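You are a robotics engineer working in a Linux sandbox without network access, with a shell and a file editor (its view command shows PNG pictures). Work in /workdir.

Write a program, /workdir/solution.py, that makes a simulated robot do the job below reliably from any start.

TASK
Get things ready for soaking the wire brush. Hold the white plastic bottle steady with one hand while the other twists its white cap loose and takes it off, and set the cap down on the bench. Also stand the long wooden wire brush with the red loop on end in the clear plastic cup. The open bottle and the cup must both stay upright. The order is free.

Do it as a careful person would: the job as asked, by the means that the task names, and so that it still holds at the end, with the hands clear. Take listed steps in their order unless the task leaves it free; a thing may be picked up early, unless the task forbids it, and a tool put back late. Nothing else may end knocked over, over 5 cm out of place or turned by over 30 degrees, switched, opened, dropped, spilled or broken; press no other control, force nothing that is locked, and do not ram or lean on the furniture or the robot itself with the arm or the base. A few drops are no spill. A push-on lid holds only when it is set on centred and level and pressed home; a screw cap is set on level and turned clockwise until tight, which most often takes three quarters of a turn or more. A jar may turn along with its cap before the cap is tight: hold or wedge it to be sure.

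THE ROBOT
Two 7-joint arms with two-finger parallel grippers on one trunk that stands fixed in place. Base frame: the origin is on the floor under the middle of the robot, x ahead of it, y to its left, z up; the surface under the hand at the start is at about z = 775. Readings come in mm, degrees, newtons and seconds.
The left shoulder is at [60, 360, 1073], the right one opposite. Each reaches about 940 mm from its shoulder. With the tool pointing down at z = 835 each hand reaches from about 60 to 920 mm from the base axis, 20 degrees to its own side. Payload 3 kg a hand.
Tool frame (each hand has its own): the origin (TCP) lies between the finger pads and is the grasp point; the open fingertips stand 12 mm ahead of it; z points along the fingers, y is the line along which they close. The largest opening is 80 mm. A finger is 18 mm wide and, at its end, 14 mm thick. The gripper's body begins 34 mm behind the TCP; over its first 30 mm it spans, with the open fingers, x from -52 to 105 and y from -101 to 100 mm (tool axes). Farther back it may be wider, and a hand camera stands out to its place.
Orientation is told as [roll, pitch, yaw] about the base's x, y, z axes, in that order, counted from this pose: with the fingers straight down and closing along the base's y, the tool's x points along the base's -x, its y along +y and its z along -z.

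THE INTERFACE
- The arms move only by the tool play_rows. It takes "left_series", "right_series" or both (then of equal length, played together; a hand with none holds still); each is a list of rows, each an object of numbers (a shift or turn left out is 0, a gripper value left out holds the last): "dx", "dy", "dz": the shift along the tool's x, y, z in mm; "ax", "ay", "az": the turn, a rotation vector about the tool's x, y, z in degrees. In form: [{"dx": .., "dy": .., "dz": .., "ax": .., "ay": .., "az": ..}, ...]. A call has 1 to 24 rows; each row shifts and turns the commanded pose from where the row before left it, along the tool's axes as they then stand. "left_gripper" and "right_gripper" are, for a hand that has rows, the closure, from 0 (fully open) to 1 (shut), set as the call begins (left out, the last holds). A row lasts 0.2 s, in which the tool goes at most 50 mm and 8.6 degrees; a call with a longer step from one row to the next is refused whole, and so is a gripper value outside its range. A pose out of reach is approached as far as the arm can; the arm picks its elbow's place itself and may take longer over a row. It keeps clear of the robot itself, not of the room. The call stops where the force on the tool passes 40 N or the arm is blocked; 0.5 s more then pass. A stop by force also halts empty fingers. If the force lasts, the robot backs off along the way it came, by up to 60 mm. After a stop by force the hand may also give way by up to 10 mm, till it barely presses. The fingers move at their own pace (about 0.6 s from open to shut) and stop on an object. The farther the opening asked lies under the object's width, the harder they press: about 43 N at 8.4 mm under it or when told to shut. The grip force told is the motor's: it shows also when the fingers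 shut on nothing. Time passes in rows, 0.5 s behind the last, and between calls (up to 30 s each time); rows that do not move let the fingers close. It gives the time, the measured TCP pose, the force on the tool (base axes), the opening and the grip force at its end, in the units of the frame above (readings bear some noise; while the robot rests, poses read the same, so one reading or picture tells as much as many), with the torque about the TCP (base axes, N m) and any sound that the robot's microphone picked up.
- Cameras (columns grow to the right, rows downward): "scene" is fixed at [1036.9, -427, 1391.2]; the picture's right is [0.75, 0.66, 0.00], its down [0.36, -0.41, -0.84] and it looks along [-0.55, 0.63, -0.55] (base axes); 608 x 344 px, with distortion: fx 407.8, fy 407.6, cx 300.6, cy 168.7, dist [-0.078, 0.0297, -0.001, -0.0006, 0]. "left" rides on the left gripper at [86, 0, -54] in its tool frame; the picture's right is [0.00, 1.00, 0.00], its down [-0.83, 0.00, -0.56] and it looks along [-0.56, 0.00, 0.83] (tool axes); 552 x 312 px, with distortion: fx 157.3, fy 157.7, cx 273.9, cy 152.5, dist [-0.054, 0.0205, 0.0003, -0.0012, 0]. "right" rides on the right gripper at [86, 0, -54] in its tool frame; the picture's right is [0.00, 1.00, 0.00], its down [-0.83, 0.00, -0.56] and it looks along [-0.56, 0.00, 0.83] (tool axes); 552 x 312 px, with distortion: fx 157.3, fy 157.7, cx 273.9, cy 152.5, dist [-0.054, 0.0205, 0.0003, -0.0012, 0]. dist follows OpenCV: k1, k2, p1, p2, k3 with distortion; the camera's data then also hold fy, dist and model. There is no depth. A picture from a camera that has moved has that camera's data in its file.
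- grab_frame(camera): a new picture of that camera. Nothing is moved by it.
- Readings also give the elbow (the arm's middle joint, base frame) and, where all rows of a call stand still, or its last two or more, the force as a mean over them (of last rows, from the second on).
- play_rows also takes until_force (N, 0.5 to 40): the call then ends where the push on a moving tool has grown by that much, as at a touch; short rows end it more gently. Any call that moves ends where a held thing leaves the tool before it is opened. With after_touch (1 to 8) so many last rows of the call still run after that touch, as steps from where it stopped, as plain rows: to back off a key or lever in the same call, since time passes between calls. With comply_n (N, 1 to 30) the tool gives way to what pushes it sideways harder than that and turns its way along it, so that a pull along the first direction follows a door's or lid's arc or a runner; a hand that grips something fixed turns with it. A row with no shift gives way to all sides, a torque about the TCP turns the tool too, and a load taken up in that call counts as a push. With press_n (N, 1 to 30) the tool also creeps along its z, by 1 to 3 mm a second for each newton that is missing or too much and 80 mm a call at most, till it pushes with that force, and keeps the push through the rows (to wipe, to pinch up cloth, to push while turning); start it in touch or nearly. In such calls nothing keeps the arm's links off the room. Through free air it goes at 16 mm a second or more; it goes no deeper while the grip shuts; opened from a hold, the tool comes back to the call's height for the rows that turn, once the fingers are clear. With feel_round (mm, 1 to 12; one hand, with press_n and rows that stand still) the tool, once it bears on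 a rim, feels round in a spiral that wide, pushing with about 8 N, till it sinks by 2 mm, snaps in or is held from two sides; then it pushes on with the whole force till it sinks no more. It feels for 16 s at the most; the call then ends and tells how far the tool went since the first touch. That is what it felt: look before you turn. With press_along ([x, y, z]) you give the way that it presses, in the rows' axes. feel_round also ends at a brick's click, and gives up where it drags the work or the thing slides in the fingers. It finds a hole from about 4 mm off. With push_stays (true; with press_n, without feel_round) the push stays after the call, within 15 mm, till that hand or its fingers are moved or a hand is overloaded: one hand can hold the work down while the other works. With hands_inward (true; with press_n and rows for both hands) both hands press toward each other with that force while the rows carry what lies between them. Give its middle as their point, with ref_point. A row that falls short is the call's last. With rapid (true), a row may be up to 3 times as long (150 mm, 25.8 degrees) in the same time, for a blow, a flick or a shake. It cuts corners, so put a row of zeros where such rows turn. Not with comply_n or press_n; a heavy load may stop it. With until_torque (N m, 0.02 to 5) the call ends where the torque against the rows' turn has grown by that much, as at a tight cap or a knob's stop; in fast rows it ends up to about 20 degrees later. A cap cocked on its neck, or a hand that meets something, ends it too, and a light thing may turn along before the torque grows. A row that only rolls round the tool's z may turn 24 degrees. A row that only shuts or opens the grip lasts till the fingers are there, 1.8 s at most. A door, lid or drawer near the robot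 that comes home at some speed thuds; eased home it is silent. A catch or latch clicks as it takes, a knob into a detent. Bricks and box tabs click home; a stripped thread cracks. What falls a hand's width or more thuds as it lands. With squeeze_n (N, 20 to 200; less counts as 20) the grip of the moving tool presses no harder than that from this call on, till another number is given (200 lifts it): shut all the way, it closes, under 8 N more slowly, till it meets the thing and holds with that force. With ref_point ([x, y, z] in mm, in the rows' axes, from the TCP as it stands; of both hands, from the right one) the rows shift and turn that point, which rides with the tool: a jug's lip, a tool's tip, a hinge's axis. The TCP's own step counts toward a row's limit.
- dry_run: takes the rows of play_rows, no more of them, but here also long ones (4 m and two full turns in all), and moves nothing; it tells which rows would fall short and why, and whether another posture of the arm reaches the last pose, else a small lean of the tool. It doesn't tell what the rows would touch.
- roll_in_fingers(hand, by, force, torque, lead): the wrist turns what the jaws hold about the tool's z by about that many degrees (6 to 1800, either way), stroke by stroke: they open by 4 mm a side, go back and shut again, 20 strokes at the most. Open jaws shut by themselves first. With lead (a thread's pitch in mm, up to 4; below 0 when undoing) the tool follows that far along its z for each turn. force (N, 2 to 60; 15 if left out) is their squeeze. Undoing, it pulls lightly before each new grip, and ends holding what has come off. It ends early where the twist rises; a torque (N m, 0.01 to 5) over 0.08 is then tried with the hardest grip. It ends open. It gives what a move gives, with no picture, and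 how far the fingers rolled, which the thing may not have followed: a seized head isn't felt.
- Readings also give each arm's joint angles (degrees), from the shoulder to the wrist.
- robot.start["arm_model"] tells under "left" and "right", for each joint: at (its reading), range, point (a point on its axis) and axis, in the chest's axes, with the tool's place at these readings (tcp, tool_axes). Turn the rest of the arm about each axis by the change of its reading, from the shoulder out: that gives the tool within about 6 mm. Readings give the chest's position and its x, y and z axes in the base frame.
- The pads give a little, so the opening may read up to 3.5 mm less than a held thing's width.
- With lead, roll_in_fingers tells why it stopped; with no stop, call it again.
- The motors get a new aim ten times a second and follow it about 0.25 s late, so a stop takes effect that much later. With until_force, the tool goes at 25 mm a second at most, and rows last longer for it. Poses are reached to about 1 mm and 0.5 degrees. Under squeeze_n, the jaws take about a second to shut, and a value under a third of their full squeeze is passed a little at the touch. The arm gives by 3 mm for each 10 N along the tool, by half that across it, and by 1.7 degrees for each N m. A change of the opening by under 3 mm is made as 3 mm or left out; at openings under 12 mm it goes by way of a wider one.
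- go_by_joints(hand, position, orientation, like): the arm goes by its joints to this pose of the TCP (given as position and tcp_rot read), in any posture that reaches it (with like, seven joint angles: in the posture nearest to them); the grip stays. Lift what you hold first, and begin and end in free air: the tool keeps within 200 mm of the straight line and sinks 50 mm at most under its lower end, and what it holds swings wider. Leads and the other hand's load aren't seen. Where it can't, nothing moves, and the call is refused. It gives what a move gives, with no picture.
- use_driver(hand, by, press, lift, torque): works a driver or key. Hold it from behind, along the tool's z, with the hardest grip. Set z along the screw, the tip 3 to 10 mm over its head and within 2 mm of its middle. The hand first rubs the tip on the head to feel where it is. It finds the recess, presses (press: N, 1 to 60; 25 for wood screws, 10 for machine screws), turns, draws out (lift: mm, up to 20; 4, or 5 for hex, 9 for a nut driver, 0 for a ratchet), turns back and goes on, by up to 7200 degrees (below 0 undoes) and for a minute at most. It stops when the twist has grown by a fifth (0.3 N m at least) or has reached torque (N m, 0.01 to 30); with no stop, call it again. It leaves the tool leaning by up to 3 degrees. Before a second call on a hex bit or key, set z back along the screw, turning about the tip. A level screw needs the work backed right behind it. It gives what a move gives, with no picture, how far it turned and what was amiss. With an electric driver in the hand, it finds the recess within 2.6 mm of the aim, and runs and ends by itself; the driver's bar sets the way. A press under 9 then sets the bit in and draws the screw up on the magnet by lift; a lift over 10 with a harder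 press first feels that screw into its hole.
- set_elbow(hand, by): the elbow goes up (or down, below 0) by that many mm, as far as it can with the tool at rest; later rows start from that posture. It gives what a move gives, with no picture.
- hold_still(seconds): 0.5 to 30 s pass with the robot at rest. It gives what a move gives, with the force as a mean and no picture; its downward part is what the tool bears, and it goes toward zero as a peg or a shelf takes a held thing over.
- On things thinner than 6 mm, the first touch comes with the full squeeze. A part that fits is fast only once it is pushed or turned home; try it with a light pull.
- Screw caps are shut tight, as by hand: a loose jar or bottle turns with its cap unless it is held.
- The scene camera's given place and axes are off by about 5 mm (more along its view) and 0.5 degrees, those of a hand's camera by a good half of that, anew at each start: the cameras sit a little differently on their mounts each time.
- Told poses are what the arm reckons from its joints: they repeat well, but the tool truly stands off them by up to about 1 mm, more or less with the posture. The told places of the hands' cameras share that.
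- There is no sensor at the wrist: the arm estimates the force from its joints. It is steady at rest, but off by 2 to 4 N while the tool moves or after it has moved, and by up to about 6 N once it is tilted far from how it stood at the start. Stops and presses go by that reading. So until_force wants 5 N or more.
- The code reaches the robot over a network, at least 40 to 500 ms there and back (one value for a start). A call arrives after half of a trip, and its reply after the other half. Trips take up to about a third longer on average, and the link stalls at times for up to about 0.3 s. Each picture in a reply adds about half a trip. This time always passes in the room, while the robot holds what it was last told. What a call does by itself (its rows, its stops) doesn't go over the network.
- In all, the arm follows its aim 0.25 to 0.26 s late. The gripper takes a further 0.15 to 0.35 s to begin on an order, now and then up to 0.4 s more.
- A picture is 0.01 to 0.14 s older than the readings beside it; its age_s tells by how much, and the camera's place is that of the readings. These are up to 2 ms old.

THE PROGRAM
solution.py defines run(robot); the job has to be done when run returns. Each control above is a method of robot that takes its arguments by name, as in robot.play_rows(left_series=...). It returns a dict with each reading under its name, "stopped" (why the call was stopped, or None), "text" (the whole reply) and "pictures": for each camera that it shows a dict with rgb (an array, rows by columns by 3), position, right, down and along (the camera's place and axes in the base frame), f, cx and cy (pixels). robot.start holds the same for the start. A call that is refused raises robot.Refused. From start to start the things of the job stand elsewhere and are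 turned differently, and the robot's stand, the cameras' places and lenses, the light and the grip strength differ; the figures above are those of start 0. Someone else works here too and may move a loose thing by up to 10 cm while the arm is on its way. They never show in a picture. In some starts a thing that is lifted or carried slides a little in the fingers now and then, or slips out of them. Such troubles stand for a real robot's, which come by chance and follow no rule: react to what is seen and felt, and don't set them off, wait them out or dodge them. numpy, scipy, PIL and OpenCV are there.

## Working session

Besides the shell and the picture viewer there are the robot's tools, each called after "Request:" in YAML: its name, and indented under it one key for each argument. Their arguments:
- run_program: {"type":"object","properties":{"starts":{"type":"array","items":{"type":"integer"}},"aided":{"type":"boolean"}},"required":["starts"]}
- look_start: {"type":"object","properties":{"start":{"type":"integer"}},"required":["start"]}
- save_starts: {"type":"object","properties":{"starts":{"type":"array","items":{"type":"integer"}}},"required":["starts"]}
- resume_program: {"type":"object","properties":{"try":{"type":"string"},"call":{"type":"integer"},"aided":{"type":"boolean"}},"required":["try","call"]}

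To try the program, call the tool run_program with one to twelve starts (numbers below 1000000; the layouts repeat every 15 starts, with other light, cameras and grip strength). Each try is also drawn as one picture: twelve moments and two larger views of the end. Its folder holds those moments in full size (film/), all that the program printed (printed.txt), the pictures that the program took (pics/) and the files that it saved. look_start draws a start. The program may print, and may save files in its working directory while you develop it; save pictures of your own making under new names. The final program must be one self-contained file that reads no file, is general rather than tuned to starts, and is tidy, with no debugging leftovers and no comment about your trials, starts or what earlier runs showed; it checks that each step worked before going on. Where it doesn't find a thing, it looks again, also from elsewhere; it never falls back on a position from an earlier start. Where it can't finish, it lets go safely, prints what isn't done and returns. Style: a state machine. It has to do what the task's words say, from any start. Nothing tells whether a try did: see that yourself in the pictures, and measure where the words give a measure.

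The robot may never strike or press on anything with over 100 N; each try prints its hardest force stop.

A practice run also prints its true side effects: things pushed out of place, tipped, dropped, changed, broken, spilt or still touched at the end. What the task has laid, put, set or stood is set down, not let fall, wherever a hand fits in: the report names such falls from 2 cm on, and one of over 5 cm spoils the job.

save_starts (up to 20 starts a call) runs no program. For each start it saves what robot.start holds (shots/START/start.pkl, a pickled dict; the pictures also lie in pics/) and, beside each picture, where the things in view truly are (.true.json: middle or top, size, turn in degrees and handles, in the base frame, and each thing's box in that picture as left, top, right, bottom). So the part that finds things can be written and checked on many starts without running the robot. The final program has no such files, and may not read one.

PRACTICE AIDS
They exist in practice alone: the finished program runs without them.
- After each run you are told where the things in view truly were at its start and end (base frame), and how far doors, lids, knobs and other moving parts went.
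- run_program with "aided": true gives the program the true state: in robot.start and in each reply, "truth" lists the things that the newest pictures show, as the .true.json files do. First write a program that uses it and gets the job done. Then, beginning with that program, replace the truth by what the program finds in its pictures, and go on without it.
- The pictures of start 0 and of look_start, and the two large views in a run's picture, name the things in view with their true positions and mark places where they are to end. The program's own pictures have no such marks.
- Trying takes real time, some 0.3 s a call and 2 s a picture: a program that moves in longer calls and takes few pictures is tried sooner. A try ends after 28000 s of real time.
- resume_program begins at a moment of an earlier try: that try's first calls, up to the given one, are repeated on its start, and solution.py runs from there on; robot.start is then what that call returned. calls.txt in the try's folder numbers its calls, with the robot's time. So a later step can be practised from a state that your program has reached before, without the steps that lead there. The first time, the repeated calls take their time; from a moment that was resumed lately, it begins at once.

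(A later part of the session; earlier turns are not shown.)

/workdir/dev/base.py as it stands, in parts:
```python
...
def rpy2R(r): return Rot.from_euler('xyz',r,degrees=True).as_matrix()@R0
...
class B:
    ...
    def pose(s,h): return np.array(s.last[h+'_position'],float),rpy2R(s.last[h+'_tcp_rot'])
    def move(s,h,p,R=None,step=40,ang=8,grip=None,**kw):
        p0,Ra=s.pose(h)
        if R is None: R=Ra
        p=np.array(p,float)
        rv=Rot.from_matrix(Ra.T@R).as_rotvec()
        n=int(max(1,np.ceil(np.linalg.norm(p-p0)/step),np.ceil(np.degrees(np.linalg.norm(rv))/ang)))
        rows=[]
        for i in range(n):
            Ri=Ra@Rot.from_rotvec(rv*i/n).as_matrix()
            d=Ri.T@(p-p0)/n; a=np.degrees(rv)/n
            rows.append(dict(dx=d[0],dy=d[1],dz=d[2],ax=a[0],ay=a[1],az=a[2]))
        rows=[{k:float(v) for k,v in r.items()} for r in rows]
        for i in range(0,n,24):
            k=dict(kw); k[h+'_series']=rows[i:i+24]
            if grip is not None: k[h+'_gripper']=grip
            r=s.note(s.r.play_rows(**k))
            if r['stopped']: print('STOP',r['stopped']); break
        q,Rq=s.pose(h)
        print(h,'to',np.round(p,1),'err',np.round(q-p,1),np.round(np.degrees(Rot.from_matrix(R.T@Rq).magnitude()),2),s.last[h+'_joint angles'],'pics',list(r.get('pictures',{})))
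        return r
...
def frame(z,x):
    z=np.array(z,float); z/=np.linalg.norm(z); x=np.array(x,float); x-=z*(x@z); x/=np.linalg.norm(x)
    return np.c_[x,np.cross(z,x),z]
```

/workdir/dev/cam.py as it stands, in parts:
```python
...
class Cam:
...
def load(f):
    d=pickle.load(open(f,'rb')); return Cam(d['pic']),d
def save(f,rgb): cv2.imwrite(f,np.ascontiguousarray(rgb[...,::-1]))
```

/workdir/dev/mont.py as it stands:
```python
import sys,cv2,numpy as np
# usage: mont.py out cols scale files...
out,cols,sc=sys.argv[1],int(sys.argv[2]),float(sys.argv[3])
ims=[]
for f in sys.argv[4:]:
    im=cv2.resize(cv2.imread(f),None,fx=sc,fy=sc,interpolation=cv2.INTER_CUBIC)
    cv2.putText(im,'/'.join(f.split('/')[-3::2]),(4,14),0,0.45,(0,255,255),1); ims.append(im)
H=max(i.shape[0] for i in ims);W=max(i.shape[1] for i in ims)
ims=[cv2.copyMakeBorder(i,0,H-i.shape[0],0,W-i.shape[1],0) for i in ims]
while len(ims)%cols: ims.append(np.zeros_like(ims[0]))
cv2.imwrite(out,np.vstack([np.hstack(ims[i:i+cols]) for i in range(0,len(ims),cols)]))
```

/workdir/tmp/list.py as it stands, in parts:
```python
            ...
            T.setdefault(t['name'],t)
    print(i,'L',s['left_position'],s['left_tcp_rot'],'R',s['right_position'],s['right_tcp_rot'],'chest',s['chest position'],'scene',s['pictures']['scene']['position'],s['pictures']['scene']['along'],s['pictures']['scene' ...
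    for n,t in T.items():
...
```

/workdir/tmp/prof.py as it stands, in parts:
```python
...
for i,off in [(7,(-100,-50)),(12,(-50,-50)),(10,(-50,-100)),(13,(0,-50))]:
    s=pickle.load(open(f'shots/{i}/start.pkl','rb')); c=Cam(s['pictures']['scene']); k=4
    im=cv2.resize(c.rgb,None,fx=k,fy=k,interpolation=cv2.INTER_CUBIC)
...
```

Request:
run_program:
  starts: [0,1,2,4,5,6]
  aided: true

```text
start 0: the program ran to its end; ended at 29 s after 27 calls; force stops 0; side effects: none; picture: runs/006_start0/film.png
truly, at the start (base frame, mm): isopropyl bottle middle [530.0, 115.0, 854.0], turned 54.0 degrees; brass brush middle [803.0, 104.0, 786.0], turned 0.0 degrees; rinse cup middle [698.0, -48.0, 830.0], turned -15.0 degrees; isopropyl bottle cap middle [530.0, 115.0, 928.0], turned 54.0 degrees; filament dryer plug middle [490.0, -140.0, 830.0], turned -6.0 degrees; filament dryer lid middle [670.0, -240.0, 888.0], turned to -0.0 degrees (shut 0.0, open 100.0); grey filament spool middle [572.0, 314.0, 808.0], turned -10.0 degrees; silver filament spool middle [580.0, 516.0, 808.0], turned -57.0 degrees; filament dryer middle [685.0, -240.0, 808.0], turned 90.0 degrees; filament dryer cord middle [490.0, -287.0, 790.0]
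truly, at the end (base frame, mm): isopropyl bottle middle [530.0, 115.0, 854.0], turned 54.0 degrees; brass brush middle [803.0, 104.0, 786.0], turned 0.0 degrees; rinse cup middle [698.0, -48.0, 830.0], turned -15.0 degrees; filament dryer lid middle [670.0, -240.0, 888.0], turned to -0.0 degrees (shut 0.0, open 100.0); filament dryer start button middle [818.0, -142.0, 819.0], slid to -0.0 (shut 0.0, open 4.0); isopropyl bottle cap middle [530.0, 115.0, 928.0], turned 54.0 degrees; filament dryer middle [685.0, -240.0, 808.0], turned 90.0 degrees; spent desiccant canister middle [890.0, -100.0, 801.0], turned 70.0 degrees; spent desiccant canister middle [940.0, -100.0, 801.0], turned 70.0 degrees; grey filament spool middle [572.0, 314.0, 808.0], turned -10.0 degrees; silver filament spool middle [580.0, 516.0, 808.0], turned -57.0 degrees; filament dryer cord middle [490.0, -287.0, 790.0]; flush cutters handle middle [876.0, 152.0, 780.0], turned to -0.0 degrees (shut 0.0, open 19.0); flush cutters handle middle [905.0, 133.0, 780.0], turned to -0.0 degrees (shut 0.0, open 19.0); untrimmed phone stand middle [920.0, -320.0, 815.0], turned 90.0 degrees
truly, parts that move: filament dryer lid turns from 0 (shut) to 100 (open) degrees: -0 at the start, -0 to -0 on the way, -0 at the end; winder take up turntable turns from 0 (shut) to 360 (open) degrees: -0 at the start, -0 to -0 on the way, -0 at the end; flush cutters handle turns from 0 (shut) to 19 (open) degrees: -0 at the start, -0 to -0 on the way, -0 at the end; filament dryer start button slides from 0 (shut) to 4 (open) mm: -0 at the start, -0 to -0 on the way, -0 at the end; flush cutters handle turns from 0 (shut) to 19 (open) degrees: -0 at the start, -0 to -0 on the way, -0 at the end

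start 1: the program ran to its end; ended at 37 s after 27 calls; force stops 0; side effects: none; picture: runs/006_start1/film.png
truly, at the start (base frame, mm): isopropyl bottle middle [376.0, -45.0, 854.0], turned -63.0 degrees; brass brush middle [845.0, 7.0, 786.0], turned -79.0 degrees; rinse cup middle [538.0, 32.0, 830.0], turned 26.0 degrees; filament dryer lid middle [520.0, -240.0, 888.0], turned to -0.0 degrees (shut 0.0, open 100.0); isopropyl bottle cap middle [376.0, -45.0, 928.0], turned -63.0 degrees; filament dryer heat dial middle [673.0, -275.0, 824.0], turned to 0.0 degrees (shut 0.0, open 120.0); filament dryer middle [535.0, -240.0, 808.0], turned 90.0 degrees; filament dryer power switch middle [680.0, -334.0, 822.0], turned to -0.0 degrees (shut 0.0, open 44.0); grey filament spool middle [422.0, 314.0, 808.0], turned -10.0 degrees; filament dryer start button middle [668.0, -142.0, 819.0], slid to -0.0 (shut 0.0, open 4.0); red filament spool middle [623.0, 326.0, 808.0], turned -12.0 degrees; flush cutters handle middle [726.0, 152.0, 780.0], turned to -0.0 degrees (shut 0.0, open 19.0); untrimmed phone stand middle [770.0, -320.0, 815.0], turned 90.0 degrees; spent desiccant canister middle [740.0, -100.0, 801.0], turned 70.0 degrees; filament dryer plug middle [340.0, -140.0, 830.0], turned -6.0 degrees; flush cutters handle middle [755.0, 133.0, 780.0], turned to -0.0 degrees (shut 0.0, open 19.0)
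truly, at the end (base frame, mm): isopropyl bottle middle [376.0, -45.0, 854.0], turned -63.0 degrees; brass brush middle [845.0, 7.0, 786.0], turned -79.0 degrees; rinse cup middle [538.0, 32.0, 830.0], turned 26.0 degrees; filament dryer start button middle [668.0, -142.0, 819.0], slid to -0.0 (shut 0.0, open 4.0); spent desiccant canister middle [740.0, -100.0, 801.0], turned 70.0 degrees; spent desiccant canister middle [790.0, -100.0, 801.0], turned 70.0 degrees; filament dryer lid middle [520.0, -240.0, 888.0], turned to -0.0 degrees (shut 0.0, open 100.0); filament dryer heat dial middle [673.0, -275.0, 824.0], turned to 0.0 degrees (shut 0.0, open 120.0); grey filament spool middle [422.0, 314.0, 808.0], turned -10.0 degrees; isopropyl bottle cap middle [376.0, -45.0, 928.0], turned -63.0 degrees; filament dryer middle [535.0, -240.0, 808.0], turned 90.0 degrees; filament dryer power switch middle [680.0, -334.0, 822.0], turned to -0.0 degrees (shut 0.0, open 44.0); silver filament spool middle [430.0, 516.0, 808.0], turned -57.0 degrees; flush cutters handle middle [755.0, 133.0, 780.0], turned to -0.0 degrees (shut 0.0, open 19.0); untrimmed phone stand middle [770.0, -320.0, 815.0], turned 90.0 degrees; flush cutters handle middle [726.0, 152.0, 780.0], turned to -0.0 degrees (shut 0.0, open 19.0)
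truly, parts that move: filament dryer lid turns from 0 (shut) to 100 (open) degrees: -0 at the start, -0 to -0 on the way, -0 at the end; filament dryer heat dial turns from 0 (shut) to 120 (open) degrees: 0 at the start, 0 to 0 on the way, 0 at the end; filament dryer power switch turns from 0 (shut) to 44 (open) degrees: -0 at the start, -0 to -0 on the way, -0 at the end; filament dryer start button slides from 0 (shut) to 4 (open) mm: -0 at the start, -0 to -0 on the way, -0 at the end; flush cutters handle turns from 0 (shut) to 19 (open) degrees: -0 at the start, -0 to -0 on the way, -0 at the end; flush cutters handle turns from 0 (shut) to 19 (open) degrees: -0 at the start, -0 to -0 on the way, -0 at the end; winder take up turntable turns from 0 (shut) to 360 (open) degrees: -0 at the start, -0 to -0 on the way, -0 at the end; flush cutters handle turns from 0 (shut) to 19 (open) degrees: -0 at the start, -0 to -0 on the way, -0 at the end

start 2: the program ran to its end; ended at 35 s after 27 calls; force stops 0; side effects: none; picture: runs/006_start2/film.png
truly, at the start (base frame, mm): isopropyl bottle middle [557.0, -117.0, 854.0], turned -131.0 degrees; brass brush middle [847.0, -133.0, 786.0], turned -88.0 degrees; rinse cup middle [618.0, 29.0, 830.0], turned -61.0 degrees; isopropyl bottle cap middle [557.0, -117.0, 928.0], turned -131.0 degrees; filament dryer lid middle [620.0, -340.0, 888.0], turned to -0.0 degrees (shut 0.0, open 100.0); red filament spool middle [723.0, 226.0, 808.0], turned -12.0 degrees; grey filament spool middle [522.0, 214.0, 808.0], turned -10.0 degrees; filament dryer plug middle [440.0, -240.0, 830.0], turned -6.0 degrees; silver filament spool middle [530.0, 416.0, 808.0], turned -57.0 degrees; orange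 filament spool middle [733.0, 427.0, 808.0], turned -71.0 degrees; filament dryer middle [635.0, -340.0, 808.0], turned 90.0 degrees; filament dryer cord middle [440.0, -387.0, 790.0]
truly, at the end (base frame, mm): isopropyl bottle middle [557.0, -117.0, 854.0], turned -131.0 degrees; brass brush middle [847.0, -133.0, 786.0], turned -88.0 degrees; rinse cup middle [618.0, 29.0, 830.0], turned -61.0 degrees; isopropyl bottle cap middle [557.0, -117.0, 928.0], turned -131.0 degrees; filament dryer start button middle [768.0, -242.0, 819.0], slid to -0.0 (shut 0.0, open 4.0); filament dryer lid middle [620.0, -340.0, 888.0], turned to -0.0 degrees (shut 0.0, open 100.0); spent desiccant canister middle [840.0, -200.0, 801.0], turned 70.0 degrees; flush cutters handle middle [826.0, 52.0, 780.0], turned to -0.0 degrees (shut 0.0, open 19.0); silver filament spool middle [530.0, 416.0, 808.0], turned -57.0 degrees; flush cutters handle middle [855.0, 33.0, 780.0], turned to -0.0 degrees (shut 0.0, open 19.0); spent desiccant canister middle [890.0, -200.0, 801.0], turned 70.0 degrees; flush cutters middle [839.0, 105.0, 780.0], turned 57.0 degrees; filament dryer middle [635.0, -340.0, 808.0], turned 90.0 degrees; grey filament spool middle [522.0, 214.0, 808.0], turned -10.0 degrees; flush cutters middle [868.0, 86.0, 780.0], turned 57.0 degrees; filament dryer plug middle [440.0, -240.0, 830.0], turned -6.0 degrees
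truly, parts that move: filament dryer lid turns from 0 (shut) to 100 (open) degrees: -0 at the start, -0 to -0 on the way, -0 at the end; winder take up turntable turns from 0 (shut) to 360 (open) degrees: -0 at the start, -0 to -0 on the way, -0 at the end; flush cutters handle turns from 0 (shut) to 19 (open) degrees: -0 at the start, -0 to -0 on the way, -0 at the end; flush cutters handle turns from 0 (shut) to 19 (open) degrees: -0 at the start, -0 to -0 on the way, -0 at the end; flush cutters handle turns from 0 (shut) to 19 (open) degrees: -0 at the start, -0 to -0 on the way, -0 at the end; filament dryer start button slides from 0 (shut) to 4 (open) mm: -0 at the start, -0 to -0 on the way, -0 at the end

start 4: the program ran to its end; ended at 38 s after 27 calls; force stops 0; side effects: none; picture: runs/006_start4/film.png
truly, at the start (base frame, mm): isopropyl bottle middle [652.0, -35.0, 854.0], turned 150.0 degrees; brass brush middle [896.0, 56.0, 786.0], turned -86.0 degrees; rinse cup middle [635.0, 102.0, 830.0], turned -75.0 degrees; grey filament spool middle [522.0, 314.0, 808.0], turned -10.0 degrees; isopropyl bottle cap middle [652.0, -35.0, 928.0], turned 150.0 degrees; filament dryer lid middle [620.0, -240.0, 888.0], turned to -0.0 degrees (shut 0.0, open 100.0); filament dryer plug middle [440.0, -140.0, 830.0], turned -6.0 degrees; red filament spool middle [723.0, 326.0, 808.0], turned -12.0 degrees; silver filament spool middle [530.0, 516.0, 808.0], turned -57.0 degrees; filament dryer middle [635.0, -240.0, 808.0], turned 90.0 degrees; filament dryer cord middle [440.0, -287.0, 790.0]; orange filament spool middle [733.0, 527.0, 808.0], turned -71.0 degrees; flush cutters handle middle [826.0, 152.0, 780.0], turned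 to -0.0 degrees (shut 0.0, open 19.0)
truly, at the end (base frame, mm): isopropyl bottle middle [652.0, -35.0, 854.0], turned 150.0 degrees; brass brush middle [896.0, 56.0, 786.0], turned -86.0 degrees; rinse cup middle [635.0, 102.0, 830.0], turned -75.0 degrees; isopropyl bottle cap middle [652.0, -35.0, 928.0], turned 150.0 degrees; filament dryer lid middle [620.0, -240.0, 888.0], turned to -0.0 degrees (shut 0.0, open 100.0); filament dryer start button middle [768.0, -142.0, 819.0], slid to -0.0 (shut 0.0, open 4.0); spent desiccant canister middle [840.0, -100.0, 801.0], turned 70.0 degrees; filament dryer middle [635.0, -240.0, 808.0], turned 90.0 degrees; filament dryer heat dial middle [773.0, -275.0, 824.0], turned to 0.0 degrees (shut 0.0, open 120.0); spent desiccant canister middle [890.0, -100.0, 801.0], turned 70.0 degrees; grey filament spool middle [522.0, 314.0, 808.0], turned -10.0 degrees; filament dryer power switch middle [780.0, -334.0, 822.0], turned to -0.0 degrees (shut 0.0, open 44.0); silver filament spool middle [530.0, 516.0, 808.0], turned -57.0 degrees; flush cutters handle middle [855.0, 133.0, 780.0], turned to -0.0 degrees (shut 0.0, open 19.0); flush cutters handle middle [826.0, 152.0, 780.0], turned to -0.0 degrees (shut 0.0, open 19.0); untrimmed phone stand middle [870.0, -320.0, 815.0], turned 90.0 degrees
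truly, parts that move: filament dryer lid turns from 0 (shut) to 100 (open) degrees: -0 at the start, -0 to -0 on the way, -0 at the end; flush cutters handle turns from 0 (shut) to 19 (open) degrees: -0 at the start, -0 to -0 on the way, -0 at the end; winder take up turntable turns from 0 (shut) to 360 (open) degrees: -0 at the start, -0 to -0 on the way, -0 at the end; filament dryer start button slides from 0 (shut) to 4 (open) mm: -0 at the start, -0 to -0 on the way, -0 at the end; flush cutters handle turns from 0 (shut) to 19 (open) degrees: -0 at the start, -0 to -0 on the way, -0 at the end; flush cutters handle turns from 0 (shut) to 19 (open) degrees: -0 at the start, -0 to -0 on the way, -0 at the end; filament dryer heat dial turns from 0 (shut) to 120 (open) degrees: 0 at the start, 0 to 0 on the way, 0 at the end; filament dryer power switch turns from 0 (shut) to 44 (open) degrees: -0 at the start, -0 to -0 on the way, -0 at the end

start 5: the program ran to its end; ended at 33 s after 27 calls; force stops 0; side effects: none; picture: runs/006_start5/film.png
truly, at the start (base frame, mm): isopropyl bottle middle [410.0, -97.0, 854.0], turned 121.0 degrees; brass brush middle [808.0, -57.0, 786.0], turned -107.0 degrees; rinse cup middle [427.0, 80.0, 830.0], turned 95.0 degrees; isopropyl bottle cap middle [410.0, -97.0, 928.0], turned 120.0 degrees; filament dryer lid middle [570.0, -290.0, 888.0], turned to -0.0 degrees (shut 0.0, open 100.0); filament dryer plug middle [390.0, -190.0, 830.0], turned -6.0 degrees; grey filament spool middle [472.0, 264.0, 808.0], turned -10.0 degrees; red filament spool middle [673.0, 276.0, 808.0], turned -12.0 degrees; filament dryer middle [585.0, -290.0, 808.0], turned 90.0 degrees; filament dryer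 cord middle [390.0, -337.0, 790.0]
truly, at the end (base frame, mm): isopropyl bottle middle [410.0, -97.0, 854.0], turned 121.0 degrees; brass brush middle [808.0, -57.0, 786.0], turned -107.0 degrees; rinse cup middle [427.0, 80.0, 830.0], turned 95.0 degrees; filament dryer start button middle [718.0, -192.0, 819.0], slid to -0.0 (shut 0.0, open 4.0); spent desiccant canister middle [790.0, -150.0, 801.0], turned 70.0 degrees; filament dryer lid middle [570.0, -290.0, 888.0], turned to -0.0 degrees (shut 0.0, open 100.0); spent desiccant canister middle [840.0, -150.0, 801.0], turned 70.0 degrees; isopropyl bottle cap middle [410.0, -97.0, 928.0], turned 120.0 degrees; silver filament spool middle [480.0, 466.0, 808.0], turned -57.0 degrees; filament dryer heat dial middle [723.0, -325.0, 824.0], turned to 0.0 degrees (shut 0.0, open 120.0); flush cutters handle middle [805.0, 83.0, 780.0], turned to -0.0 degrees (shut 0.0, open 19.0); flush cutters handle middle [776.0, 102.0, 780.0], turned to -0.0 degrees (shut 0.0, open 19.0); grey filament spool middle [472.0, 264.0, 808.0], turned -10.0 degrees; filament dryer middle [585.0, -290.0, 808.0], turned 90.0 degrees; flush cutters middle [818.0, 136.0, 780.0], turned 57.0 degrees; flush cutters middle [789.0, 155.0, 780.0], turned 57.0 degrees
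truly, parts that move: filament dryer lid turns from 0 (shut) to 100 (open) degrees: -0 at the start, -0 to -0 on the way, -0 at the end; winder take up turntable turns from 0 (shut) to 360 (open) degrees: -0 at the start, -0 to -0 on the way, -0 at the end; flush cutters handle turns from 0 (shut) to 19 (open) degrees: -0 at the start, -0 to -0 on the way, -0 at the end; flush cutters handle turns from 0 (shut) to 19 (open) degrees: -0 at the start, -0 to -0 on the way, -0 at the end; filament dryer start button slides from 0 (shut) to 4 (open) mm: -0 at the start, -0 to -0 on the way, -0 at the end; filament dryer heat dial turns from 0 (shut) to 120 (open) degrees: 0 at the start, 0 to 0 on the way, 0 at the end; filament dryer power switch turns from 0 (shut) to 44 (open) degrees: -0 at the start, -0 to -0 on the way, -0 at the end

start 6: the program ran to its end; ended at 42 s after 27 calls; force stops 0; side effects: none; picture: runs/006_start6/film.png
truly, at the start (base frame, mm): isopropyl bottle middle [541.0, -86.0, 854.0], turned 89.0 degrees; brass brush middle [531.0, 91.0, 786.0], turned 79.0 degrees; rinse cup middle [713.0, 69.0, 830.0], turned -70.0 degrees; isopropyl bottle cap middle [541.0, -86.0, 928.0], turned 89.0 degrees; filament dryer lid middle [670.0, -290.0, 888.0], turned to -0.0 degrees (shut 0.0, open 100.0); filament dryer plug middle [490.0, -190.0, 830.0], turned -6.0 degrees; grey filament spool middle [572.0, 264.0, 808.0], turned -10.0 degrees; filament dryer middle [685.0, -290.0, 808.0], turned 90.0 degrees; filament dryer cord middle [490.0, -337.0, 790.0]; red filament spool middle [773.0, 276.0, 808.0], turned -12.0 degrees; filament dryer start button middle [818.0, -192.0, 819.0], slid to -0.0 (shut 0.0, open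 4.0); silver filament spool middle [580.0, 466.0, 808.0], turned -57.0 degrees; empty spool middle [600.0, -584.0, 836.0], turned 10.0 degrees
truly, at the end (base frame, mm): isopropyl bottle middle [541.0, -86.0, 854.0], turned 89.0 degrees; brass brush middle [531.0, 91.0, 786.0], turned 79.0 degrees; rinse cup middle [713.0, 69.0, 830.0], turned -70.0 degrees; isopropyl bottle cap middle [541.0, -86.0, 928.0], turned 89.0 degrees; filament dryer lid middle [670.0, -290.0, 888.0], turned to -0.0 degrees (shut 0.0, open 100.0); filament dryer start button middle [818.0, -192.0, 819.0], slid to -0.0 (shut 0.0, open 4.0); spent desiccant canister middle [890.0, -150.0, 801.0], turned 70.0 degrees; filament dryer middle [685.0, -290.0, 808.0], turned 90.0 degrees; spent desiccant canister middle [940.0, -150.0, 801.0], turned 70.0 degrees; silver filament spool middle [580.0, 466.0, 808.0], turned -57.0 degrees; grey filament spool middle [572.0, 264.0, 808.0], turned -10.0 degrees; flush cutters handle middle [876.0, 102.0, 780.0], turned to -0.0 degrees (shut 0.0, open 19.0); flush cutters handle middle [905.0, 83.0, 780.0], turned to -0.0 degrees (shut 0.0, open 19.0); flush cutters middle [889.0, 155.0, 780.0], turned 57.0 degrees; flush cutters middle [918.0, 136.0, 780.0], turned 57.0 degrees
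truly, parts that move: filament dryer lid turns from 0 (shut) to 100 (open) degrees: -0 at the start, -0 to -0 on the way, -0 at the end; filament dryer start button slides from 0 (shut) to 4 (open) mm: -0 at the start, -0 to -0 on the way, -0 at the end; winder take up turntable turns from 0 (shut) to 360 (open) degrees: -0 at the start, -0 to -0 on the way, -0 at the end; flush cutters handle turns from 0 (shut) to 19 (open) degrees: -0 at the start, -0 to -0 on the way, -0 at the end; flush cutters handle turns from 0 (shut) to 19 (open) degrees: -0 at the start, -0 to -0 on the way, -0 at the end
```

```bash
cd /workdir; ls runs; python3 dev/mont.py tmp/a.png 3 1 $(for r in runs/*_start{1,4,6}; do ls $r/pics/*_left.png | tail -n +2 | sed -n '1p;3p;4p';  ls $r/pics/*_right.png | tail -n +2 | sed -n '2p;3p;4p'; done)
```

```text
002_start0
003_start0
004_start8
005_start14
006_start0
006_start1
006_start2
006_start4
006_start5
006_start6
```

View /workdir/tmp/a.png

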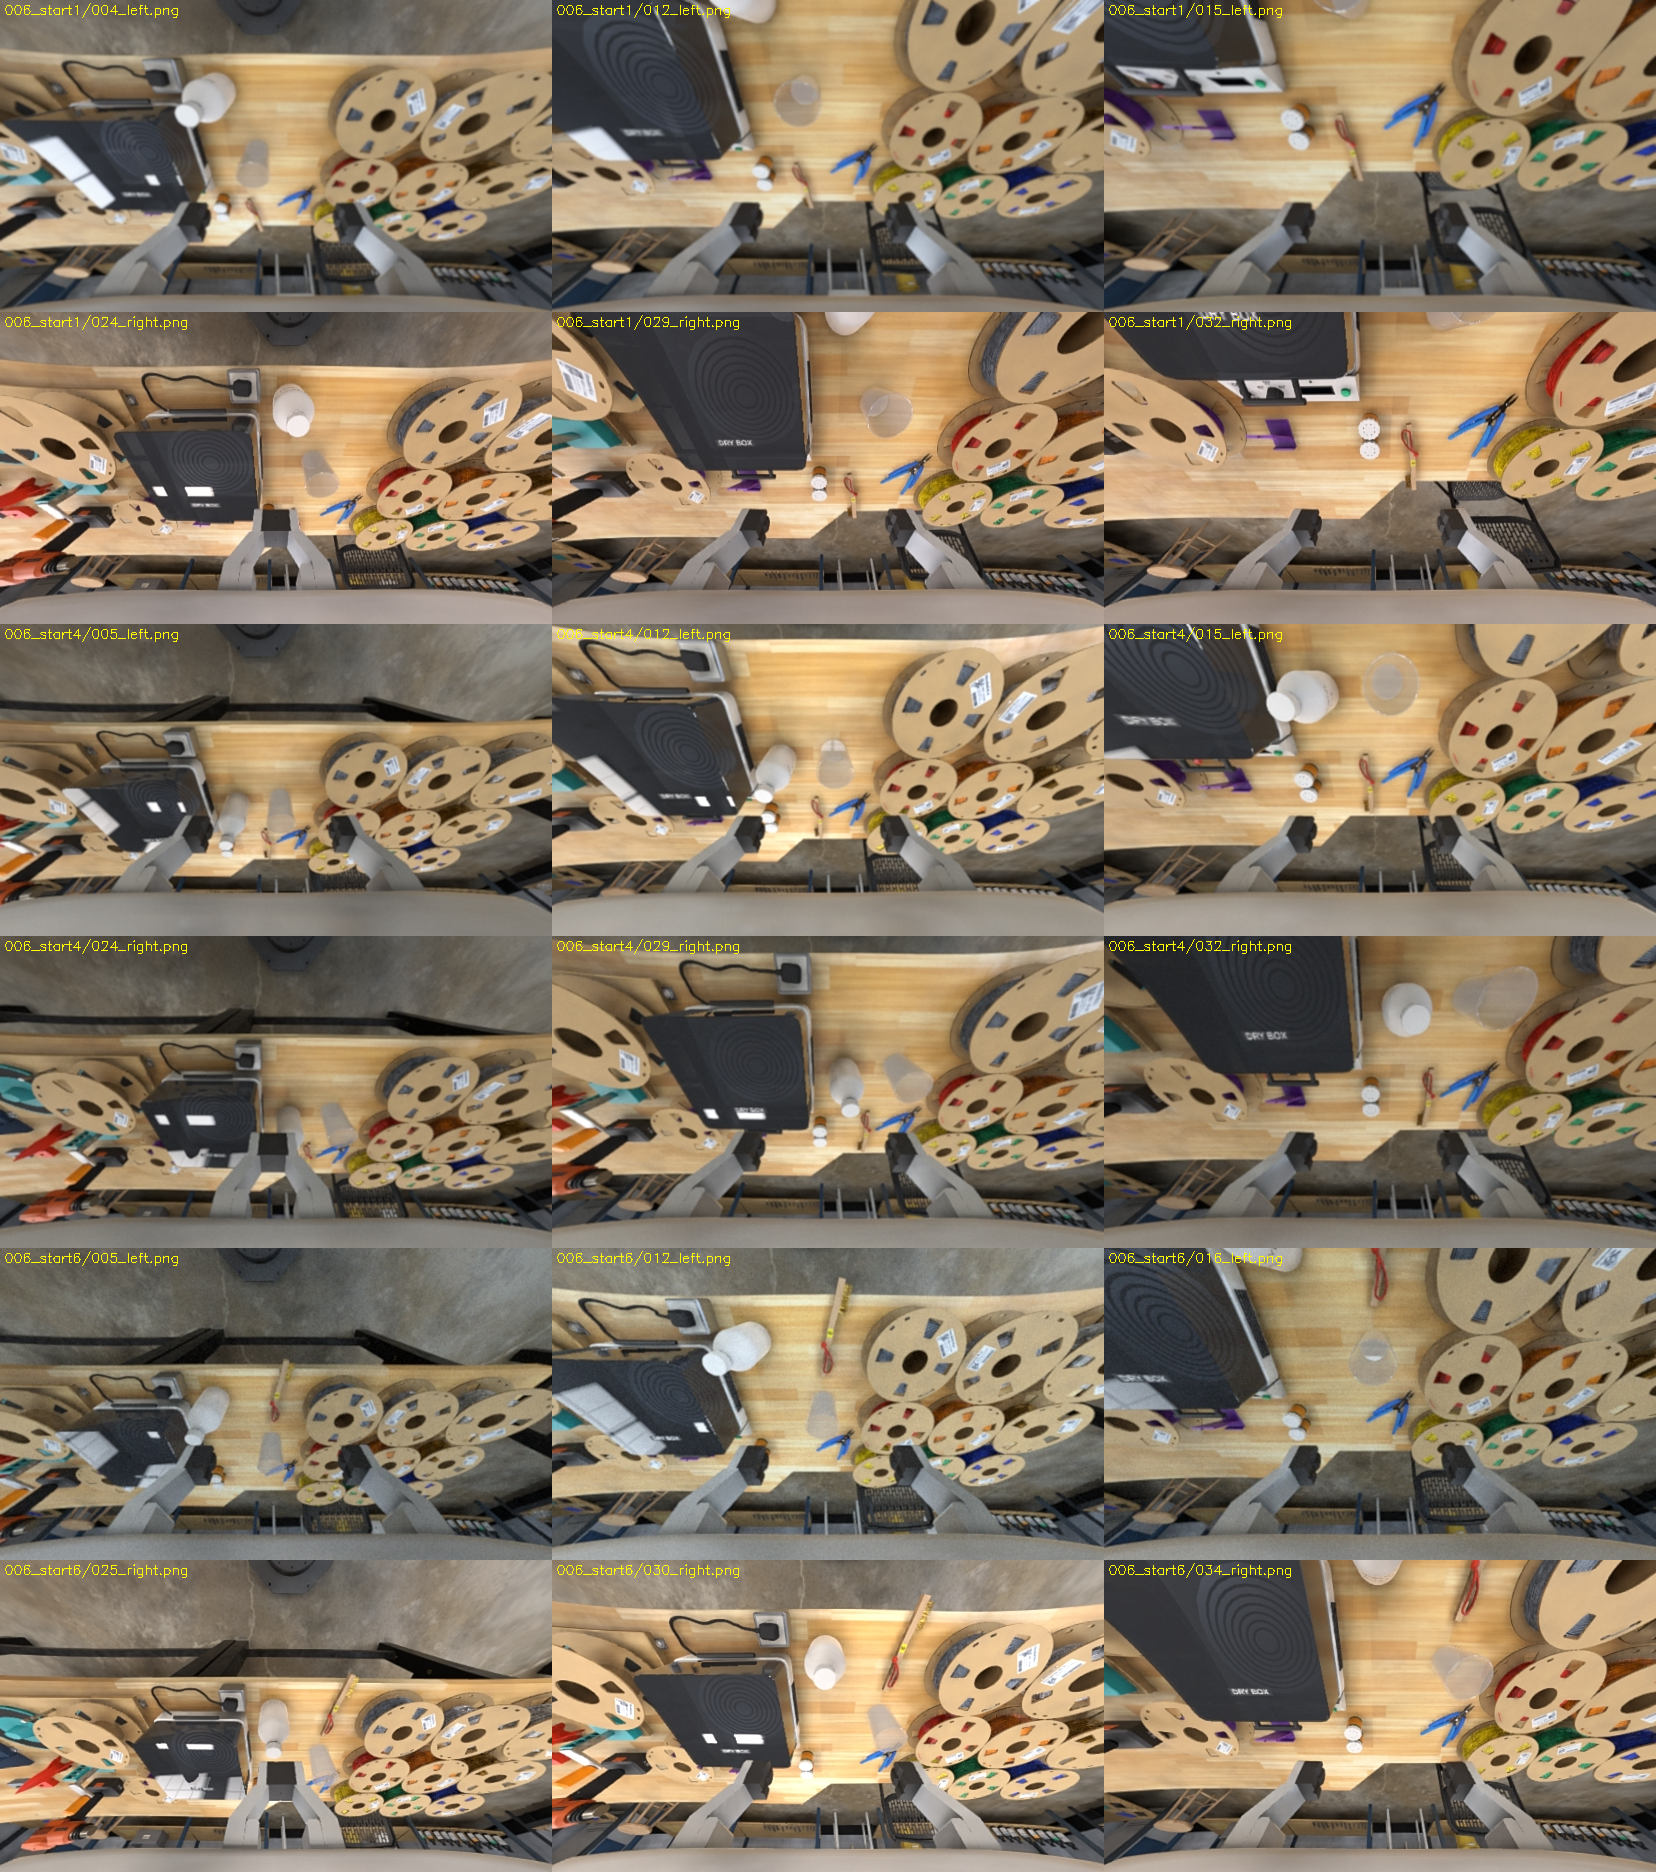

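```bash
cd /workdir; cat > tmp/t.py <<'E'
import sys,glob; sys.path.insert(0,'dev')
from cam import *
from base import *
ims=[]
for i in range(20):
    s=pickle.load(open(f'shots/{i}/start.pkl','rb'))
    for h in('left','right'):
        ims.append(s['pictures'][h]['rgb'].astype(float))
c=Cam(s['pictures']['right']); p=np.array(s['right_position']); R=rpy2R(s['right_tcp_rot'])
print((c.o-p)@R, c.M@R)
def zoom(im,x0,x1,y0,y1,k=9,wire=False):
    z=cv2.resize(np.clip(im,0,255).astype(np.uint8)[y0:y1,x0:x1],None,fx=k,fy=k,interpolation=cv2.INTER_CUBIC)
    for x in range(x0,x1,10):
        cv2.putText(z,str(x),(int((x-x0+.5)*k),12),0,.4,(255,0,0))
        for y in range(y0,y1,10): cv2.circle(z,(int((x-x0+.5)*k),int((y-y0+.5)*k)),1,(0,255,0),-1)
    for y in range(y0,y1,10): cv2.putText(z,str(y),(0,int((y-y0+.5)*k)),0,.4,(255,0,0))
    return z
m=np.mean(ims,0)
a,_=load(sorted(glob.glob('runs/006_start6/*right.pkl'))[2]); b,_=load('runs/005_start14/shot_05_left.pkl')
save('tmp/a.png',np.vstack([np.hstack([zoom(x,160,230,190,250),zoom(x,320,390,190,250)]) for x in (m*1.4,a.rgb)]))
E
python3 tmp/t.py
```

```text
[ 86.3   0.1 -54.1] [[-1.47933629e-03  9.99998165e-01 -1.21681518e-03]
 [-8.26953002e-01 -1.90752110e-03 -5.62267813e-01]
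 [-5.62269103e-01  1.74465787e-04  8.26954307e-01]]
```

View /workdir/tmp/a.png

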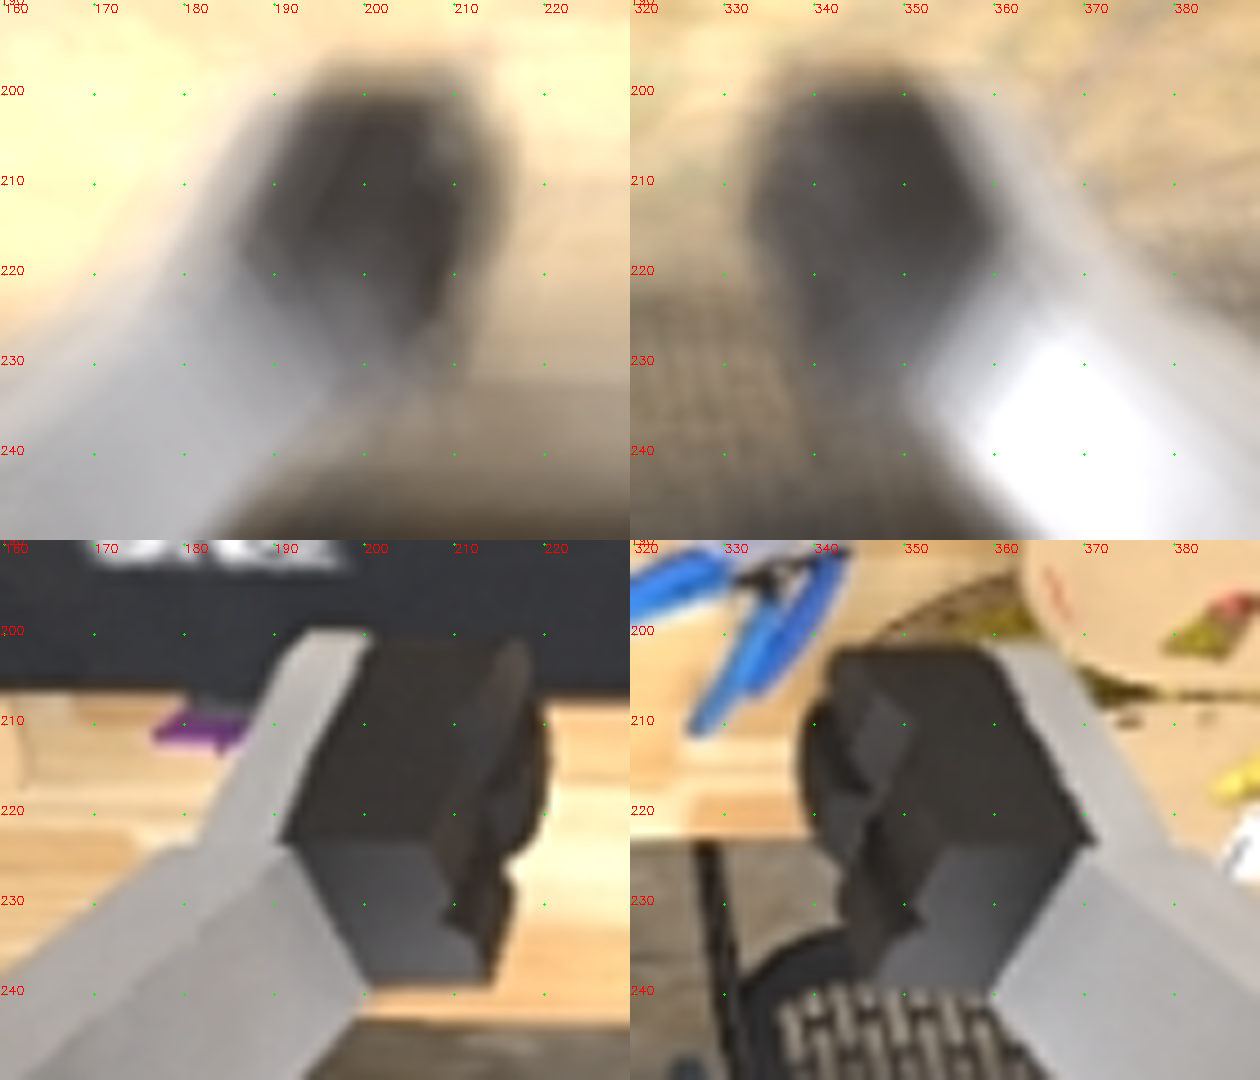

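```bash
cd /workdir; mkdir -p src; cat > src/10_geometry.py <<'E'
"""Open the white bottle with two hands and stand the wire brush in the clear cup.

Units are mm, degrees and newtons; places are in the robot's base frame.
"""
import itertools
from collections import namedtuple

import cv2
import numpy as np
from scipy import ndimage
from scipy.optimize import least_squares, minimize
from scipy.spatial.transform import Rotation

BENCH = 775.0
UP = np.array([0.0, 0.0, 1.0])
DOWN = np.diag([-1.0, 1.0, -1.0])  # tool axes with the fingers straight down
HANDS = ("left", "right")
OTHER = {"left": "right", "right": "left"}
SIDE = {"left": 1, "right": -1}


# ---------------------------------------------------------------- geometry

Pose = namedtuple("Pose", "p R")


def turn(axis, degrees):
    """Rotation matrices about a unit vector, or about "x", "y" or "z"."""
    if isinstance(axis, str):
        axis = np.eye(3)["xyz".index(axis)]
    return Rotation.from_rotvec(np.radians(np.asarray(degrees, float))[..., None] * axis).as_matrix()


def angle_between(Ra, Rb):
    return np.degrees(Rotation.from_matrix(Ra.T @ Rb).magnitude())


def place(pose, points):
    return np.asarray(points, float) @ pose.R.T + pose.p


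def compose(a, b):
    return Pose(place(a, b.p), a.R @ b.R)


def inverse(pose):
    return Pose(-pose.R.T @ pose.p, pose.R.T)


def shifted(pose, by):
    return Pose(pose.p + by, pose.R)


def raised(pose, by):
    return shifted(pose, by * UP)


def at_height(xy, z):
    return np.array([xy[0], xy[1], z], float)


def heading(degrees):
    return turn("z", degrees)[..., 0]


def distance(a, b):
    return float(np.linalg.norm(np.asarray(a)[:2] - np.asarray(b)[:2]))


def ring(radius, z, count=48):
    return radius * heading(np.linspace(0, 360, count, endpoint=False)) + z * UP


def box_points(low, high, step):
    """Points on the faces of a box."""
    axes = [np.linspace(a, b, max(2, int(np.ceil((b - a) / step)) + 1)) for a, b in zip(low, high)]
    grid = np.stack(np.meshgrid(*axes, indexing="ij"), -1).reshape(-1, 3)
    return grid[(np.isclose(grid, low) | np.isclose(grid, high)).any(1)]


E
cat > src/20_view.py <<'E'
# ---------------------------------------------------------------- pictures

def blur(image, sigma):
    return cv2.GaussianBlur(image, (0, 0), sigma)


def ramp(value, low, high):
    return np.clip((value - low) / (high - low), 0, 1).astype(np.float32)


def sample(image, uv):
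    """Bilinear values of an image at any array of pixel places."""
    flat = np.asarray(uv, np.float32).reshape(-1, 2)
    count = len(flat)
    flat = np.pad(flat, ((0, -count % 1024), (0, 0))).reshape(-1, 1024, 2)
    values = cv2.remap(image, flat, None, cv2.INTER_LINEAR, borderMode=cv2.BORDER_CONSTANT)
    return values.reshape(-1, *image.shape[2:])[:count].reshape(uv.shape[:-1] + image.shape[2:])


class View:
    """A picture, its camera and the colour cues drawn from it."""

    def __init__(self, picture, tool=None, gap=None, mount_error=np.zeros(3)):
        self.tool, self.gap = tool, gap
        self.origin = np.array(picture["position"], float)
        self.axes = Rotation.from_matrix([picture[k] for k in ("right", "down", "along")]).as_matrix()
        self.focal = np.array([picture["f"], picture.get("fy", picture["f"])])
        self.centre = np.array([picture["cx"], picture["cy"]])
        self.dist = np.array(picture.get("dist", np.zeros(5)), float)
        self.log_rgb = np.log(blur(np.asarray(picture["rgb"], np.float32), 0.6) + 12)
        self.light = self.log_rgb.mean(2)
        self.open = np.ones(self.light.shape, np.float32)
        if tool is not None:
            self.origin = self.origin + tool.R @ mount_error
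            self._mask_hand()
        self.open[:2] = self.open[-2:] = self.open[:, :2] = self.open[:, -2:] = 0
        self._read_colours()

    def _mask_hand(self):
        half = self.gap / 2
        parts = [((-20, -95, -60), (21, 95, -33))]
        for s in (1, -1):
            parts += [((-10, s * half, -7), (10, s * (half + 15), 13)),
                      ((-11, s * (half + 8), -34), (11, s * (half + 28), -5))]
        for a, b in parts:
            uv = self.project(place(self.tool, box_points(np.minimum(a, b), np.maximum(a, b), 12)))
            cv2.fillConvexPoly(self.open, cv2.convexHull(uv.round().astype(np.int32)), 0)

    def _read_colours(self):
        """Cues are judged against the wood in the same picture, which cancels the light."""
        r, g, b = self.log_rgb.transpose(2, 0, 1)
        warmth, rosy = r - b, r - g
        wood = (warmth > 0.3) & (warmth < 1.1) & (rosy > 0.15 * warmth) & (rosy < 0.55 * warmth)
        wood &= (self.open > 0) & (self.light > np.percentile(self.light, 50))
        wood_warmth = np.percentile(warmth[wood], 65) if wood.sum() > 500 else 0.6
        wood_light = np.median(self.light[wood]) if wood.sum() > 500 else 5.1
        self.warmth = warmth / wood_warmth
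        self.shade = self.light - wood_light
        pale = ramp(self.warmth, 0.85, 0.45) * ramp(self.warmth, -0.9, -0.4)
        self.white = ramp(self.warmth, 0.7, 0.35) * ramp(self.warmth, -0.9, -0.4) * ramp(self.shade, -0.5, -0.1)
        self.hazy = pale * ramp(self.shade, -0.9, -0.45)
        self.dark = ramp(self.shade, -0.55, -0.85) * ramp(self.warmth, 1.1, 0.7)
        self.red = ramp(rosy - 0.3 * np.maximum(g - b, 0), 0.2, 0.6)
        self.yellow = ramp(g - b - 1.5 * np.abs(rosy), 0.3, 0.7)
        self.wood = (ramp(self.warmth, 0.5, 0.65) * ramp(self.shade, -0.8, -0.6)
                     * (1 - self.red) * (1 - self.yellow))

    def depth(self, points):
        return (points - self.origin) @ self.axes[2]

    def project(self, points):
        q = (np.asarray(points, float) - self.origin) @ self.axes.T
        x, y = (np.clip(q[..., i] / np.maximum(q[..., 2], 1.0), -4, 4) for i in (0, 1))
        k1, k2, p1, p2, k3 = self.dist
        r2 = x * x + y * y
        gain = 1 + r2 * (k1 + r2 * (k2 + r2 * k3))
        u = x * gain + 2 * p1 * x * y + p2 * (r2 + 2 * x * x)
        v = y * gain + p1 * (r2 + 2 * y * y) + 2 * p2 * x * y
        return np.stack([u, v], -1) * self.focal + self.centre

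    def read(self, cue, points):
        """A cue at these points, and whether the camera has them in its picture."""
        uv = self.project(points)
        return sample(getattr(self, cue), uv), sample(self.open, uv) > 0.99


def find_mount_error(views):
    """How far a hand camera sits off its told place, from the dark pads on the white fingers."""
    along = np.linspace(0.1, 0.9, 9)[:, None]
    corner, tip, heel = np.array([[8.75, 8.7, -5.5], [8.75, 8.7, 12.0], [-8.75, 8.7, -5.5]])
    seam = np.vstack([corner + along * (tip - corner), corner + along * (heel - corner)])

    def contrast(errors):
        total = 0
        for view, s in itertools.product(views, (1, -1)):
            points = (seam + [0, view.gap / 2, 0]) * [1, s, 1] - errors[:, None]
            uv = view.project(place(view.tool, points))
            bright = np.exp(view.light)
            outer, inner = (sample(bright, uv + [k * s * 1.5, 0]) for k in (1, -1))
            total = total + ((outer - inner) / (np.mean(outer + inner, 1, keepdims=True) + 20)).mean(1)
        return total / (2 * len(views))

    best = np.zeros(3)
    for span, count in ((7.0, 21), (1.0, 11), (0.25, 11)):
        steps = np.linspace(-span, span, count)
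        errors = best + np.array(list(itertools.product(steps, repeat=3)))
        scores = contrast(errors)
        best = errors[scores.argmax()]
    return best, scores.max()


E
cat > dev/data.py <<'E'
import glob,pickle,json,sys,time,re
import numpy as np
for f in sorted(glob.glob('/workdir/src/[1-6]*.py')): exec(compile(open(f).read(),f,'exec'))
np.set_printoptions(suppress=True,precision=1,linewidth=170)
def tool_of(r,h): return Pose(np.array(r[h+'_position'],float),Rotation.from_euler('xyz',r[h+'_tcp_rot'],degrees=True).as_matrix()@DOWN)
def mk(d,err=np.zeros(3)):
    h=d['cam']
    v=View(d['pic']) if h=='scene' else View(d['pic'],tool_of(d['read'],h),d['read'][h+'_finger_gap'],err)
    v.cam=h; v.truth=d['truth']; v.rgb=d['pic']['rgb']; v.d=d
    return v
def run_views(run,calib=True):
    ds=[pickle.load(open(f,'rb')) for f in sorted(glob.glob(run+'/shot_*.pkl'))]
    err={'scene':None}
    for h in HANDS:
        vs=[mk(d) for d in ds if d['cam']==h and d['read'][h+'_finger_gap']>70][:3]
        err[h]=find_mount_error(vs)[0] if vs and calib else np.zeros(3)
    return [mk(d,err[d['cam']]) for d in ds],err
def save(f,rgb): cv2.imwrite(f,np.ascontiguousarray(np.clip(rgb,0,255).astype(np.uint8)[...,::-1]))
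def brush_truth(t):
    t=t['brass brush']; return Pose(at_height(t['centre'],BENCH),turn('z',t['yaw']+90))
E
cat > tmp/t.py <<'E'
exec(open('dev/data.py').read())
E=[]
for i in range(20):
    s=pickle.load(open(f'shots/{i}/start.pkl','rb'))
    for h in HANDS:
        v=View(s['pictures'][h],tool_of(s,h),s[h+'_finger_gap'])
        e,sc=find_mount_error([v]); E.append(np.r_[e,sc*10])
E=np.array(E); print(E[:14].T, E.mean(0),E.std(0),E.min(0),E.max(0))
for i in (0,1,2,4,5,6):
    vs,err=run_views(f'runs/006_start{i}'); print(i,err['left'],E[2*i],err['right'],E[2*i+1])
E
time python3 tmp/t.py
```

```text
[[ 1.3  3.5 -0.9 -0.3 -2.2 -2.9 -8.2 -0.8 -2.5 -3.9 -3.  -1.8 -3.  -0.2]
 [ 2.2 -1.1  2.9 -0.9 -2.  -1.4 -3.8 -0.8  2.2  0.5  0.6 -1.2 -2.1 -4. ]
 [-0.1 -2.4  4.1 -2.2  4.  -2.8  2.1 -1.1 -4.4  0.3  4.   0.6  2.2  1.1]
 [ 2.2  2.4  2.4  3.2  3.3  3.1  3.   3.4  2.9  2.8  3.   3.1  3.   3.2]] [-1.  -0.2 -0.4  2.9] [2.2 1.8 3.2 0.3] [-8.2 -4.  -7.1  2.2] [4.9 4.3 5.8 3.6]
0 [ 1.4  2.3 -0.2] [ 1.3  2.2 -0.1  2.2] [ 3.7 -1.1 -2.1] [ 3.5 -1.1 -2.4  2.4]
1 [-0.7  2.7  4.3] [-0.9  2.9  4.1  2.4] [-0.2 -0.8 -2.1] [-0.3 -0.9 -2.2  3.2]
2 [-2.1 -1.7  4.2] [-2.2 -2.   4.   3.3] [-3.1 -1.3 -3. ] [-2.9 -1.4 -2.8  3.1]
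4 [-2.5  2.1 -4.7] [-2.5  2.2 -4.4  2.9] [-3.9  0.8  0.3] [-3.9  0.5  0.3  2.8]
5 [-2.8  0.8  3.9] [-3.   0.6  4.   3. ] [-1.9 -1.1  0.7] [-1.8 -1.2  0.6  3.1]
6 [-3.1 -1.9  2. ] [-3.  -2.1  2.2  3. ] [ 0.2 -4.1  1.1] [-0.2 -4.   1.1  3.2]
real	0m4.629s
user	0m4.227s
sys	0m0.579s
```

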